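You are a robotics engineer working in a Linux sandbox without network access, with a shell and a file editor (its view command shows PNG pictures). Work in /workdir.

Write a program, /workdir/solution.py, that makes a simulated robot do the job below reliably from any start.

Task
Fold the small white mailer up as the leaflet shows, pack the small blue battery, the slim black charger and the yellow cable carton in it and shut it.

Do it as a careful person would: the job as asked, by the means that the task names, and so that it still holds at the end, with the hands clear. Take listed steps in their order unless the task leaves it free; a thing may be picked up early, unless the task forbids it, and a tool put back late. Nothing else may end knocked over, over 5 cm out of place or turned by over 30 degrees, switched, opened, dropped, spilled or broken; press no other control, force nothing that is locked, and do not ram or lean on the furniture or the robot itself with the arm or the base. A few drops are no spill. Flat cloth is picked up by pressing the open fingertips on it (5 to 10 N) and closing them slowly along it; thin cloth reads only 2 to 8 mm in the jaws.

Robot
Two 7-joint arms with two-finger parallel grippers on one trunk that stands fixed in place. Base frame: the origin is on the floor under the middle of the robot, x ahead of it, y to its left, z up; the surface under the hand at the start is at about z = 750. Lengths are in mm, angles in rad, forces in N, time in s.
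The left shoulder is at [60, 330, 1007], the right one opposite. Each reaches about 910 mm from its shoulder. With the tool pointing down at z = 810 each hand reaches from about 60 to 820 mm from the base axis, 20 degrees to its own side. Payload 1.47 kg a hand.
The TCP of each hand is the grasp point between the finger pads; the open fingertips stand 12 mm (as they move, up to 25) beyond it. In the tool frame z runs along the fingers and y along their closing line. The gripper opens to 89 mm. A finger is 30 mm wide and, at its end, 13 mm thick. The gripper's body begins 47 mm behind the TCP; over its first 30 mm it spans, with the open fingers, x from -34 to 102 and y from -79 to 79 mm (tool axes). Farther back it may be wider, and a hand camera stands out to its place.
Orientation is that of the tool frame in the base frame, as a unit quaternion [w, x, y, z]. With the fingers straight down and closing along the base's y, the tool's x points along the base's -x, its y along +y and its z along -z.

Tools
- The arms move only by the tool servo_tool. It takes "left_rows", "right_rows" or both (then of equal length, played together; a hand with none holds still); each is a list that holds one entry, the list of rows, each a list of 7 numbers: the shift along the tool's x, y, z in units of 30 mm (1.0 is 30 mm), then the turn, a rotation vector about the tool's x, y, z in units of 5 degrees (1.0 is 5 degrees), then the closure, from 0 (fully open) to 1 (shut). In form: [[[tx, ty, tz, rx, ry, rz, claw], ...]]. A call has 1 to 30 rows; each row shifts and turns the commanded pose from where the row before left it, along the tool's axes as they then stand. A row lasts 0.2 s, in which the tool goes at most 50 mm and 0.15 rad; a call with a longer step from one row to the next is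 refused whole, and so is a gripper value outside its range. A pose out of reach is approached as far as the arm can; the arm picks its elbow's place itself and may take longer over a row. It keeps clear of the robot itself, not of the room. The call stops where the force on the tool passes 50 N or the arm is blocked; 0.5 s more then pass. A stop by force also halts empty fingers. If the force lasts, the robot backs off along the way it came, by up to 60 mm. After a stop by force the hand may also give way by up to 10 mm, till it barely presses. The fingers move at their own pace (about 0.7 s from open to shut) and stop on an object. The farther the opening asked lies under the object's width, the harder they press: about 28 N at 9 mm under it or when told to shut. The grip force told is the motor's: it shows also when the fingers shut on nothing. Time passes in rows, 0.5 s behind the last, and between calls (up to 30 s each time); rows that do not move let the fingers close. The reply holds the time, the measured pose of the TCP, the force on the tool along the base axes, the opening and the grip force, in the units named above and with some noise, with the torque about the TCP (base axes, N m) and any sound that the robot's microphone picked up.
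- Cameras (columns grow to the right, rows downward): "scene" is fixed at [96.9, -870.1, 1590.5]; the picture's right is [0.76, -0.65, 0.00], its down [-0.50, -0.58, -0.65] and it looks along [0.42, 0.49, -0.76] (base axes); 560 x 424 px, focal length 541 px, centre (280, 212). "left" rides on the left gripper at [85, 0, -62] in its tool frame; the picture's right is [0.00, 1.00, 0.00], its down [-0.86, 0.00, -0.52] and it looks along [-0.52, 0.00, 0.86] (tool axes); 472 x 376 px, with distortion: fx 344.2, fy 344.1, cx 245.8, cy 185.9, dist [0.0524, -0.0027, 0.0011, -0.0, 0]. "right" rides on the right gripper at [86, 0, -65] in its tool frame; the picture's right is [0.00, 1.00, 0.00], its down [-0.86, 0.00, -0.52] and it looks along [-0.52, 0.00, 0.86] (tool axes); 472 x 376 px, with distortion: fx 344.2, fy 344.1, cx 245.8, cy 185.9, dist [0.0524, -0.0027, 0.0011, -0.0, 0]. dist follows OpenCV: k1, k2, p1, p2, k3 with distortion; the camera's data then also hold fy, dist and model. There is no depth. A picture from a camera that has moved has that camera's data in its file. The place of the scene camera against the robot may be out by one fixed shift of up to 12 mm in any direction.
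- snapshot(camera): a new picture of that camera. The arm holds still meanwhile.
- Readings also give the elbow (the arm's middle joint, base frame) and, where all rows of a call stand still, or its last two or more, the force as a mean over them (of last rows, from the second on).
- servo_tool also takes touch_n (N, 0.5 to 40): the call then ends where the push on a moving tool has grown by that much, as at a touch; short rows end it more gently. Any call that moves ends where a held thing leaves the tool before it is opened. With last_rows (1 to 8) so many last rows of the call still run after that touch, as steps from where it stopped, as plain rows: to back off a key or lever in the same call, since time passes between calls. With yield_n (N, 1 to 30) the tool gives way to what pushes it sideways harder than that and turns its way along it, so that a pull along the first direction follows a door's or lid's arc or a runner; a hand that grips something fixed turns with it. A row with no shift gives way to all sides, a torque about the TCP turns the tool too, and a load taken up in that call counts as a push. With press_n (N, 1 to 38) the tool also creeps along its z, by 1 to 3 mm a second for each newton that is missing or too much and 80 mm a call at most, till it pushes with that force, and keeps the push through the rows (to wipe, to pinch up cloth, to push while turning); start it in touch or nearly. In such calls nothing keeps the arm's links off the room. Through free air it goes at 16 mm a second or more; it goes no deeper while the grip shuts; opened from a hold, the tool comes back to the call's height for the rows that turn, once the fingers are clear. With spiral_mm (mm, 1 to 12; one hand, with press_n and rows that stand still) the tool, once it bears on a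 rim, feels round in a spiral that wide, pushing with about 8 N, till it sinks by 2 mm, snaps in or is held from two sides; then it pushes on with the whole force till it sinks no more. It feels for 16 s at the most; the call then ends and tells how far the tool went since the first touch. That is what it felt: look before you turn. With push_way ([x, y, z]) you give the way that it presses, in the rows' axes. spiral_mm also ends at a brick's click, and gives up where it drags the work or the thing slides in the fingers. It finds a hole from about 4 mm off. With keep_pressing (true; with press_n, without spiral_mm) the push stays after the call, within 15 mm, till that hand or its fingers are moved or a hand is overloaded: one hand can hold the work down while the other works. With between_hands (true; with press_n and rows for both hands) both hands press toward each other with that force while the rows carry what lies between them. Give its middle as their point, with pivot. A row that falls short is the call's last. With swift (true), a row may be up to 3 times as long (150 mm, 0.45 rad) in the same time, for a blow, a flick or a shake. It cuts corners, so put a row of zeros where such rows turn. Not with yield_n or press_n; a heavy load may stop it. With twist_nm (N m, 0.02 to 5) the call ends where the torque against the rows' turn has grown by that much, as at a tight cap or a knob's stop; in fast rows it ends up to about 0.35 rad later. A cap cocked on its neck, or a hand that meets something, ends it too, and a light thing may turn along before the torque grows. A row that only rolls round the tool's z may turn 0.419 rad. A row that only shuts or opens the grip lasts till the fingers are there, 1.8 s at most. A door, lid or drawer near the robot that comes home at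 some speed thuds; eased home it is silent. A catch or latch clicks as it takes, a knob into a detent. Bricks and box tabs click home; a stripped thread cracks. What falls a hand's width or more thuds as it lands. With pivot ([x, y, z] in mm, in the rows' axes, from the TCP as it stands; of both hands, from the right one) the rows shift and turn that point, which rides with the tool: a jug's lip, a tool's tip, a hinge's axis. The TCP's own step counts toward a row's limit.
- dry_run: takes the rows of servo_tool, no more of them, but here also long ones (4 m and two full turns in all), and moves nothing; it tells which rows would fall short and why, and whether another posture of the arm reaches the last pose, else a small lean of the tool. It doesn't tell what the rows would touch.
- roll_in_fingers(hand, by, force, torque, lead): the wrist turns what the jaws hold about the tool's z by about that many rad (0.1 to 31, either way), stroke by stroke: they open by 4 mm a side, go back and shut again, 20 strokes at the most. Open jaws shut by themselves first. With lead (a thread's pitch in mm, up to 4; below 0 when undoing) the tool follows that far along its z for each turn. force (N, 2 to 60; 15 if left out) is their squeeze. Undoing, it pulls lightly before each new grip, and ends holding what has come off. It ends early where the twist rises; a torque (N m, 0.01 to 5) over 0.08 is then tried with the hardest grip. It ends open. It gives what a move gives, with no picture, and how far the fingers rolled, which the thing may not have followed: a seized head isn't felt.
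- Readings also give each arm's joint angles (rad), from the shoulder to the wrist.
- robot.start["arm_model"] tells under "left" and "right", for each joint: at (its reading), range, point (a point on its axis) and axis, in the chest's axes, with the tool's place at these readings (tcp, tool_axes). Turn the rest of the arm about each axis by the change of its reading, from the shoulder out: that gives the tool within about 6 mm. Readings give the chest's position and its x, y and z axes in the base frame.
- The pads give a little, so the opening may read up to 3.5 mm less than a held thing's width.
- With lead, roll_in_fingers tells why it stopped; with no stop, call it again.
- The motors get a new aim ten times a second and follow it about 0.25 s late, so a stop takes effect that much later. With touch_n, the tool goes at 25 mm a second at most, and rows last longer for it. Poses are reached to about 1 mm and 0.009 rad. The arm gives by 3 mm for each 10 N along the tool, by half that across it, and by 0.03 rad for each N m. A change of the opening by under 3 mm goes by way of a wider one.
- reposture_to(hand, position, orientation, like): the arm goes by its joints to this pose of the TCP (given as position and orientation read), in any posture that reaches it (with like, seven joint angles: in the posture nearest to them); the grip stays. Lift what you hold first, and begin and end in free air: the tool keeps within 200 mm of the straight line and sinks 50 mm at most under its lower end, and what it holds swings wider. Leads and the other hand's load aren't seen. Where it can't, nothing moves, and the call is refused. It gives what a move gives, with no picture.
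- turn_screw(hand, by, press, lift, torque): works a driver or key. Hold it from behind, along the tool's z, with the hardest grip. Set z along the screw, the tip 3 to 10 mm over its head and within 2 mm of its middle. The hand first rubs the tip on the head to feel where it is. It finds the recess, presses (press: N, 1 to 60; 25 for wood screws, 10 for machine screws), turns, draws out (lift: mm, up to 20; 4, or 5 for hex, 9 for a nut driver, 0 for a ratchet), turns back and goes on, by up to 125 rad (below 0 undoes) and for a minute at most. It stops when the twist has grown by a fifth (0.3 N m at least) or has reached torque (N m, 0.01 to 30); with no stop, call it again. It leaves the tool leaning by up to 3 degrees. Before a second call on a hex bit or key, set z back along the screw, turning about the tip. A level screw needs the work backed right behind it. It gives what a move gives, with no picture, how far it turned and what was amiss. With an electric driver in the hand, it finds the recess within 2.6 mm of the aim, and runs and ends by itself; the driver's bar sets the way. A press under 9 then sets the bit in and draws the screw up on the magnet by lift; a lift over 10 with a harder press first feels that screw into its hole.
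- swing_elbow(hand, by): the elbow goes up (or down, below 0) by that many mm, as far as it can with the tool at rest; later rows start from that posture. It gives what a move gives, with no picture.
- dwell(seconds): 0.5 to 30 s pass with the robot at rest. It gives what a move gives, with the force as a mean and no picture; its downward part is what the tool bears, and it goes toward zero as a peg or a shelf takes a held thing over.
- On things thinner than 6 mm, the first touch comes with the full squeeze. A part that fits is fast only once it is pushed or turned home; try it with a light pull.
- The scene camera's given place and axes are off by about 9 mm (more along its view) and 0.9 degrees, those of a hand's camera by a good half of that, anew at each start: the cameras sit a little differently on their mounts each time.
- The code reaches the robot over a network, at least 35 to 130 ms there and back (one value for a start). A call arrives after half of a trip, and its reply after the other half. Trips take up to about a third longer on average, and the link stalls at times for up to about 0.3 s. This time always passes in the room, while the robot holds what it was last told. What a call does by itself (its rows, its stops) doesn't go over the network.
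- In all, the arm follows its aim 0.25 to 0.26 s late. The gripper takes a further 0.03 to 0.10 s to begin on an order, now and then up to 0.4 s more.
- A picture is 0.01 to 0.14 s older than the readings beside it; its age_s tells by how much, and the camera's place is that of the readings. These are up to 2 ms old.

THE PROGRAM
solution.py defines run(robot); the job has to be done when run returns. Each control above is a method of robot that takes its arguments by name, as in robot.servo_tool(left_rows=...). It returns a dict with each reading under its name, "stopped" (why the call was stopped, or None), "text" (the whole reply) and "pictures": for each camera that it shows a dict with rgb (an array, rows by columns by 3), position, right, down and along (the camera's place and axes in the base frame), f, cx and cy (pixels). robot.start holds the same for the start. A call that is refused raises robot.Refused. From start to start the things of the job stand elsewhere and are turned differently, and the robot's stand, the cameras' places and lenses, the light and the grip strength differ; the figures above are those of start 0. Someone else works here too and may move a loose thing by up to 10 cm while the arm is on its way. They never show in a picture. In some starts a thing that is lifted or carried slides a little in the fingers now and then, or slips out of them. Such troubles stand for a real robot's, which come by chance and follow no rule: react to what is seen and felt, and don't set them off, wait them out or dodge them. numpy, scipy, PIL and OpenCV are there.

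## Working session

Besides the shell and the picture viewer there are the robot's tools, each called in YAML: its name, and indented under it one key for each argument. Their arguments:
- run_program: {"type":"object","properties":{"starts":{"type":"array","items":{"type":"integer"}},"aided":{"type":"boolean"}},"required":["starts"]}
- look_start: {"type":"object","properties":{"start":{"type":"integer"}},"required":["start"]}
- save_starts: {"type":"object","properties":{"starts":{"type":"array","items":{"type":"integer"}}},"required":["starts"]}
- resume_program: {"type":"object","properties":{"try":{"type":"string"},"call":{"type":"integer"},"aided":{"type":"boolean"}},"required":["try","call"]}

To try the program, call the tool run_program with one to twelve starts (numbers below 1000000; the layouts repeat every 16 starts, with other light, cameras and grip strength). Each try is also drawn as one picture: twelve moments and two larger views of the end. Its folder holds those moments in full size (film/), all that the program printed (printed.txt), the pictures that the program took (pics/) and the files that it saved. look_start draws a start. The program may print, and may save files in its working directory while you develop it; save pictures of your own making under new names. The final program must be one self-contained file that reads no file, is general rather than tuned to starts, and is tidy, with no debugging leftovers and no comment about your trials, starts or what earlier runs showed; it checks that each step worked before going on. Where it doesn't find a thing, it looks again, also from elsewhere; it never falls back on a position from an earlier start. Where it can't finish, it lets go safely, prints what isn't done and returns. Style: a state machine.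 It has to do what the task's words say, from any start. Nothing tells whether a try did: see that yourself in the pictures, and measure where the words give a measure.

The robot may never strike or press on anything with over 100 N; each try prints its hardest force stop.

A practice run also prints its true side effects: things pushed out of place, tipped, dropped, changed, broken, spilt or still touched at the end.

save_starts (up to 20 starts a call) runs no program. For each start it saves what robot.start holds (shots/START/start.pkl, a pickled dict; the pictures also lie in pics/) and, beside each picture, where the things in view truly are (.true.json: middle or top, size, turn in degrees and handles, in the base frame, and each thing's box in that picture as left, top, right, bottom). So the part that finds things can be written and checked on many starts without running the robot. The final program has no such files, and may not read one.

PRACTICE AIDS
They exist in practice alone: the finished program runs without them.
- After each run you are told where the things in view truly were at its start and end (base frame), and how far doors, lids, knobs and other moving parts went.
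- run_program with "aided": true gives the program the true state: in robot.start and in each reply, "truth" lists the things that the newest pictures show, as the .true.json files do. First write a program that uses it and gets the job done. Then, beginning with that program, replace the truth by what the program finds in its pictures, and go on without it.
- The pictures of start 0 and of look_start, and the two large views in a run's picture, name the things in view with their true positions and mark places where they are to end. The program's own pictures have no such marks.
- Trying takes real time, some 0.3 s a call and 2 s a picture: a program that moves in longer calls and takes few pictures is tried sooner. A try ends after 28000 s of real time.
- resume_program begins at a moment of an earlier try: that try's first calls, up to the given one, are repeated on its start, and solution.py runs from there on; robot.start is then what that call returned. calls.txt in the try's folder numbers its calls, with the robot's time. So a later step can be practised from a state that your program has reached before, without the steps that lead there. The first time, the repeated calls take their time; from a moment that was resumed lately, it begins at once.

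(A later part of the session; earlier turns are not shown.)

```bash
cd /workdir; ls dev; wc -l dev/*.py
```

```text
build.sh
e1.py
e10.py
e11.py
e12.py
e13.py
e2.py
e3.py
e4.py
e5.py
e6.py
e7.py
e8.py
e9.py
fitik.py
fitk.py
geo.py
last.sh
lib0.py
lib1.py
mock.py
mont.py
r1.py
r2.py
s1.py
s1_flow3.py
s1_flow6.py
vis.py
    15 dev/e1.py
    39 dev/e10.py
    23 dev/e11.py
    21 dev/e12.py
    30 dev/e13.py
    28 dev/e2.py
    28 dev/e3.py
    13 dev/e4.py
    23 dev/e5.py
    20 dev/e6.py
    46 dev/e7.py
    16 dev/e8.py
    20 dev/e9.py
    22 dev/fitik.py
    21 dev/fitk.py
   128 dev/geo.py
   100 dev/lib0.py
   202 dev/lib1.py
    73 dev/mock.py
    15 dev/mont.py
    31 dev/r1.py
    11 dev/r2.py
   255 dev/s1.py
   199 dev/s1_flow3.py
   189 dev/s1_flow6.py
    23 dev/vis.py
  1591 total
```

```bash
cd /workdir; cat dev/lib1.py
```

```text
import re, math, time, pickle, sys
from collections import namedtuple
import numpy as np
import cv2
from scipy.spatial.transform import Rotation

X, Y, Z = np.eye(3)
HANDS = ('left', 'right')
SIDE = {'left': -1, 'right': 1}
OTHER = {'left': 'right', 'right': 'left'}
SHOULDER = {'left': np.array([60., 330.]), 'right': np.array([60., -330.])}
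_log = open('log.txt', 'w')
def log(*a): print(*a, file=_log, flush=True)
def vec(*a): return np.array(a, float)
def unit(v): return np.asarray(v, float) / np.linalg.norm(v)
def sind(a): return math.sin(math.radians(a))
def cosd(a): return math.cos(math.radians(a))
def wrap(a): return (a + 180) % 360 - 180
def heading(v): return math.degrees(math.atan2(v[1], v[0]))
def flat(azimuth): return vec(cosd(azimuth), sind(azimuth), 0)
def expm(rotvec): return cv2.Rodrigues(np.asarray(rotvec, float))[0]
def logm(R): return Rotation.from_matrix(R).as_rotvec()
def rot(axis, deg): return expm(unit(axis) * math.radians(deg))
def tip_length(claw):
    return float(np.interp(claw, np.linspace(0, 1, 9), [12.1, 16.4, 19.6, 22.0, 23.8, 24.9, 25.4, 25.2, 24.4]))
def claw_for(width): return 1 - width / 88.9
def upright(azimuth):
    x = flat(azimuth)
    return np.column_stack([x, np.cross(-Z, x), -Z])
def grip(camera, lean_to=0., lean=0.):
    return rot(flat(lean_to + 90), lean) @ upright(camera)
def swing_twist(R):
    axis = np.cross(-Z, R[:, 2]); n = np.linalg.norm(axis)
    swing = axis / n * math.atan2(n, -R[2, 2]) if n > 1e-9 else np.zeros(3)
    return swing, heading(expm(-swing) @ R[:, 0])

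Way = namedtuple('Way', 'p R claw rows')
def tip_at(point, R, claw=1., off=(0, 0, 0), rows=1):
    return Way(vec(*point) - R @ (vec(*off) + tip_length(claw) * Z), R, claw, rows)
def mirrored(w, side):
    if side > 0: return w
    M = np.diag([-1., 1, 1])
    return w._replace(p=M @ w.p, R=M @ w.R @ np.diag([1., -1, 1]))

class Arm:
    """Foresees the joint angles: the arm follows the tool with the least joint motion."""
    def __init__(s, model, chest):
        s.m = {k: np.array(v, float) for k, v in model.items()}; s.chest = vec(*chest)
    def forward(s, q):
        R, t, axes, points = np.eye(3), s.chest, [], []
        for a, c, turn in zip(s.m['axis'], s.m['point'], q - s.m['at']):
            axes.append(R @ a); points.append(R @ c + t)
            S = expm(a * turn); t = t + R @ (c - S @ c); R = R @ S
        return R @ s.m['tcp'] + t, R @ s.m['tool_axes'].T, np.array(axes), np.array(points)
    def follow(s, q, p, R):
        for _ in range(2):
            at, S, axes, points = s.forward(q)
            J = np.r_[np.cross(axes, at - points).T / 300, axes.T]
            q = q + J.T @ np.linalg.solve(J @ J.T + 1e-4 * np.eye(6), np.r_[(p - at) / 300, logm(R @ S.T)])
        return q
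    def raised(s, q):
        """The same tool pose with the elbow at the top of its circle."""
        p, R, _, points = s.forward(q)
        for _ in range(25):
            at, S, axes, points = s.forward(q)
            free = np.linalg.svd(np.r_[np.cross(axes, at - points).T / 300, axes.T])[2][-1]
            rise = np.cross(axes[:3], points[3] - points[:3])[:, 2] @ free[:3]
            if abs(rise) < 1.5: break
            q = s.follow(q + free * np.clip(rise / 100, -0.15, 0.15), p, R)
        return q
    def elbow(s, q): return s.forward(q)[3][3]
    def slack(s, q):
        """How far the elbow lies under the top of its circle."""
        points = s.forward(q)[3]; axis = unit(points[5] - points[0]); d = points[3] - points[0]; d -= axis * (d @ axis)
        return np.linalg.norm(d) * math.sqrt(1 - axis[2] ** 2) - d[2]

ELBOW_OUT = {'left': 405, 'right': 470}
class Bot:
    def __init__(s, robot):
        global BOT; BOT = s
        s.r = robot; s.last = robot.start; s.card = {}; s.tag = ''; s.mock = type(robot).__name__ == 'Fake'
        s.claw = {h: min(1., max(0., claw_for(robot.start[h+'_width']))) for h in HANDS}
        for h in HANDS:
            if robot.start[h+'_gripper_force'] > 10: s.claw[h] = 1.
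        s.n = 0; s.o = vec(0, 0, 0); s.F = np.eye(3); s.truth = {}
        s.arm = {h: Arm(robot.start['arm_model'][h], robot.start['chest position']) for h in HANDS}
        s.cmd = {h: s.wpose(h) for h in HANDS}; s.note(robot.start)
        for h in HANDS:
            if np.linalg.norm(s.force(h)) > 4: s.cmd[h] = (s.cmd[h][0] - s.give(h) @ s.force(h), s.cmd[h][1])
    def note(s, r):
        for t in r.get('truth', []): s.truth[t['name']] = t
    def wpose(s, h):
        w, x, y, z = s.last[h+'_orientation']
        return vec(*s.last[h+'_position']), Rotation.from_quat([x, y, z, w]).as_matrix()
    def loc(s, p, R): return s.F.T @ (p - s.o), s.F.T @ R
    def pose(s, h): return s.loc(*s.wpose(h))
    def aim(s, h): return Way(*s.loc(*s.cmd[h]), s.claw[h], 1)
    def tip(s, h):
        p, R = s.pose(h); return p + R[:, 2] * tip_length(claw_for(s.last[h+'_width']))
    def force(s, h): return s.F.T @ vec(*s.last.get(h+'_mean force', s.last[h+'_ft_force']))
    def give(s, h):
        """The arm's compliance in mm/N, which depends on how far it reaches out."""
        out = s.cmd[h][0][:2] - SHOULDER[h]; k = 450 / np.linalg.norm(out); A = s.F.T @ rot(Z, heading(out))
        K = np.array([[1.72, 0, -0.95 * k ** 0.6], [0, 1.17 * k ** 0.9, 0], [-0.95 * k ** 0.6, 0, 2.11 * k]])
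        return A @ np.linalg.inv(K) @ A.T
    def joints(s, h): return vec(*s.last[h + '_joint angles'])
    def plan(s, h, ways, step, turn):
        p, R = s.cmd[h]; claw = s.claw[h]; poses = []; q = s.joints(h)
        swing, az = swing_twist(R)
        for w in ways:
            p1, R1 = s.o + s.F @ w.p, s.F @ w.R
            swing1, az1 = swing_twist(R1); near = wrap(az1 - az)
            claw = claw if w.claw is None else w.claw
            for roll in (near, near - math.copysign(360, near)):
                turned = lambda t: expm(swing + t * (swing1 - swing)) @ upright(az + t * roll)
                angle = 8 * max(np.linalg.norm(logm(turned(t).T @ turned(t + 1 / 8))) for t in (0, 3 / 8, 7 / 8))
                n = max(w.rows, math.ceil(np.linalg.norm(p1 - p) / step - 1e-6), math.ceil(angle / turn))
                part = [(p + t * (p1 - p), turned(t), claw) for t in np.arange(1, n + 1) / n]
                q1 = q
                for pose in part: q1 = s.arm[h].follow(q1, *pose[:2])
                if abs(near) < 25 or abs(s.arm[h].raised(q1)[6]) < math.pi: break
            poses += part; p, swing, az, q = p1, swing1, az + roll, q1
        return poses
    def tucked(s, h, poses):
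        """How many of the poses the arm passes before its elbow would swing out."""
        q = s.joints(h); arm = s.arm[h]; before = -SIDE[h] * arm.elbow(q)[1]
        for i, (p, R, _) in enumerate(poses):
            q = arm.follow(q, p, R); out = -SIDE[h] * arm.elbow(q)[1]
            if out > max(ELBOW_OUT[h], before + 1) and arm.slack(q) > 2: return i
        return len(poses)
    def go(s, ways, step=40., turn=0.12, **kw):
        todo = {h: s.plan(h, w, step, turn) for h, w in ways.items() if w}
        n = max(map(len, todo.values()))
        for ps in todo.values(): ps += [ps[-1]] * (n - len(ps))
        while n:
            count = min(n, 30); i = 0
            for h, ps in todo.items():
                if s.tucked(h, ps[:count]) < count and s.arm[h].slack(s.joints(h)) > 1:
                    s.last = s.r.swing_elbow(hand=h, by=200); s.n += 1; log('   swing', h, np.round(s.last[h + '_elbow']))
                count = min(count, max(2, s.tucked(h, ps[:count])))
            plan = {h: ps[:count] for h, ps in todo.items()}; todo = {h: ps[count:] for h, ps in todo.items()}; n -= count
            rows = {}; dist = {}
            for h, ps in plan.items():
                p, R = s.cmd[h]; out = []; dist[h] = 0
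                for p1, R1, claw in ps[i:i+30]:
                    out.append([round(float(x), 5) for x in (*(R.T @ (p1 - p) / 30), *(np.degrees(logm(R.T @ R1)) / 5), claw)])
                    dist[h] += np.linalg.norm(p1 - p); p, R = p1, R1
                rows[h + '_rows'] = [out]; s.claw[h] = claw; s.cmd[h] = (p, R)
            s.last = s.r.servo_tool(**rows, **kw); s.n += 1; s.note(s.last)
            odd = [l for l in s.last['text'].split('\n') if l.split(':')[0].replace('left_','').replace('right_','') not in ('clock','position','orientation','ft_force','torque','width','gripper_force','joint angles','elbow','chest position','chest axes','mean force','still pressing with') and 'stops so far' not in l and 'allow a turn' not in l and 'as much as was asked' not in l]
            if odd: log('   ODD', s.n, [o.replace('approached as far as the arm can', '')[:170] for o in odd], [np.round(s.last[h+'_joint angles'], 1).tolist() for h in HANDS] if 'reach' in str(odd) else '')
            if s.last['left_elbow'][1] > 415: log('   ELBOW', s.last['left_elbow'])
            if getattr(s, 'verbose', 0): s.say('.', list(plan))
            bad = s.last['stopped'] or any('out of reach' in l for l in odd)
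            if bad and 'held thing' in str(s.last['stopped']):
                done = int(re.search(r'row (\d+)', s.last['text']).group(1)) - 1; s.say('slip')
                for h in HANDS:
                    todo[h] = plan[h][done:] + todo[h] if h in plan else [(*s.cmd[h], s.claw[h])] * (count - done + n); s.cmd[h] = s.wpose(h)
                n += count - done; continue
            for h in HANDS if bad else plan:
                p, R = s.wpose(h); q, S = s.cmd[h]
                if bad or 'press_n' in kw or 'yield_n' in kw: s.cmd[h] = (p, R)
                elif np.linalg.norm(s.last[h+'_ft_force']) < 2.5:
                    g = min(0.7, 0.1 + dist[h] / 150)
                    s.cmd[h] = (q + g * (p - q), expm(0.5 * logm(R @ S.T)) @ S)
            if bad and 'touch_n' not in kw: raise RuntimeError('stopped')
            if bad: return False
        return True
    def fast(s, ways): return s.go(ways, step=80., turn=0.33, swift=True)
    def shifted(s, h, d=(0, 0, 0), claw=None, rows=1):
        w = s.aim(h); return Way(w.p + vec(*d), w.R, claw, rows)
    def by(s, h, d=(0, 0, 0), claw=None, rows=1, **kw): return s.go({h: [s.shifted(h, d, claw, rows)]}, **kw)
    def way(s, h, d): return [float(x) for x in s.aim(h).R.T @ unit(d)]
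    def press(s, h, n, d=-Z, rows=3, keep=True):
        return s.by(h, rows=rows, press_n=n, keep_pressing=keep, push_way=s.way(h, d))
    def snap(s, cam):
        r = s.r.snapshot(camera=cam); s.n += 1; s.note(r); s.shot = r
        return r
    def say(s, tag, hs=HANDS):
        if s.mock: s.r.rec[-1]['tag'] = tag
        L = s.last; f = lambda a: '(' + ' '.join('%.1f' % x for x in a) + ')'
        log(f'[{s.n}] {tag} t={L["clock"]}', *[f'{h[0]}: {f(s.tip(h))} F{f(s.force(h))} w{L[h+"_width"]}' for h in hs], s.angles(L))
    def angles(s, r):
        o = ' '.join(f"{''.join(w[0] for w in t['name'][19:].split())}={t['now']:.0f}" for t in r.get('truth', []) if 'now' in t and 'mailer' in t['name'] and abs(t['now']) > 0.6)
        for t in r.get('truth', []):
            if t['name'] == 'small white mailer': o += f" M={np.round(s.F.T @ (vec(*t['centre']) - s.o))} y{t['yaw']:.0f} t{t['tilt']}"
        return o
    def expect(s, name, lo, hi):
        for t in s.last.get('truth', []):
            if 'now' in t and ''.join(w[0] for w in t['name'][19:].split()) == name and not lo <= t['now'] <= hi: raise RuntimeError(f'{name} is {t["now"]}')
    def frame(s, x, y, yaw=-90): s.o = vec(x, y, 750.); s.F = rot(Z, yaw)
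    def true_frame(s):
        t = s.truth['small white mailer']; s.o = vec(*t['centre'][:2], 750.); s.F = rot(Z, t['yaw'])
    def dry(s, ways, step=40., turn=0.12):
        plan = {h: s.plan(h, w, step, turn) for h, w in ways.items() if w}
        n = max(map(len, plan.values())); rows = {}
        for h, ps in plan.items():
            ps += [ps[-1]] * (n - len(ps)); p, R = s.cmd[h]; out = []
            for p1, R1, claw in ps:
                out.append([round(float(x), 5) for x in (*(R.T @ (p1 - p) / 30), *(np.degrees(logm(R.T @ R1)) / 5), claw)]); p, R = p1, R1
            rows[h + '_rows'] = [out]
        return s.r.dry_run(**rows), plan
```

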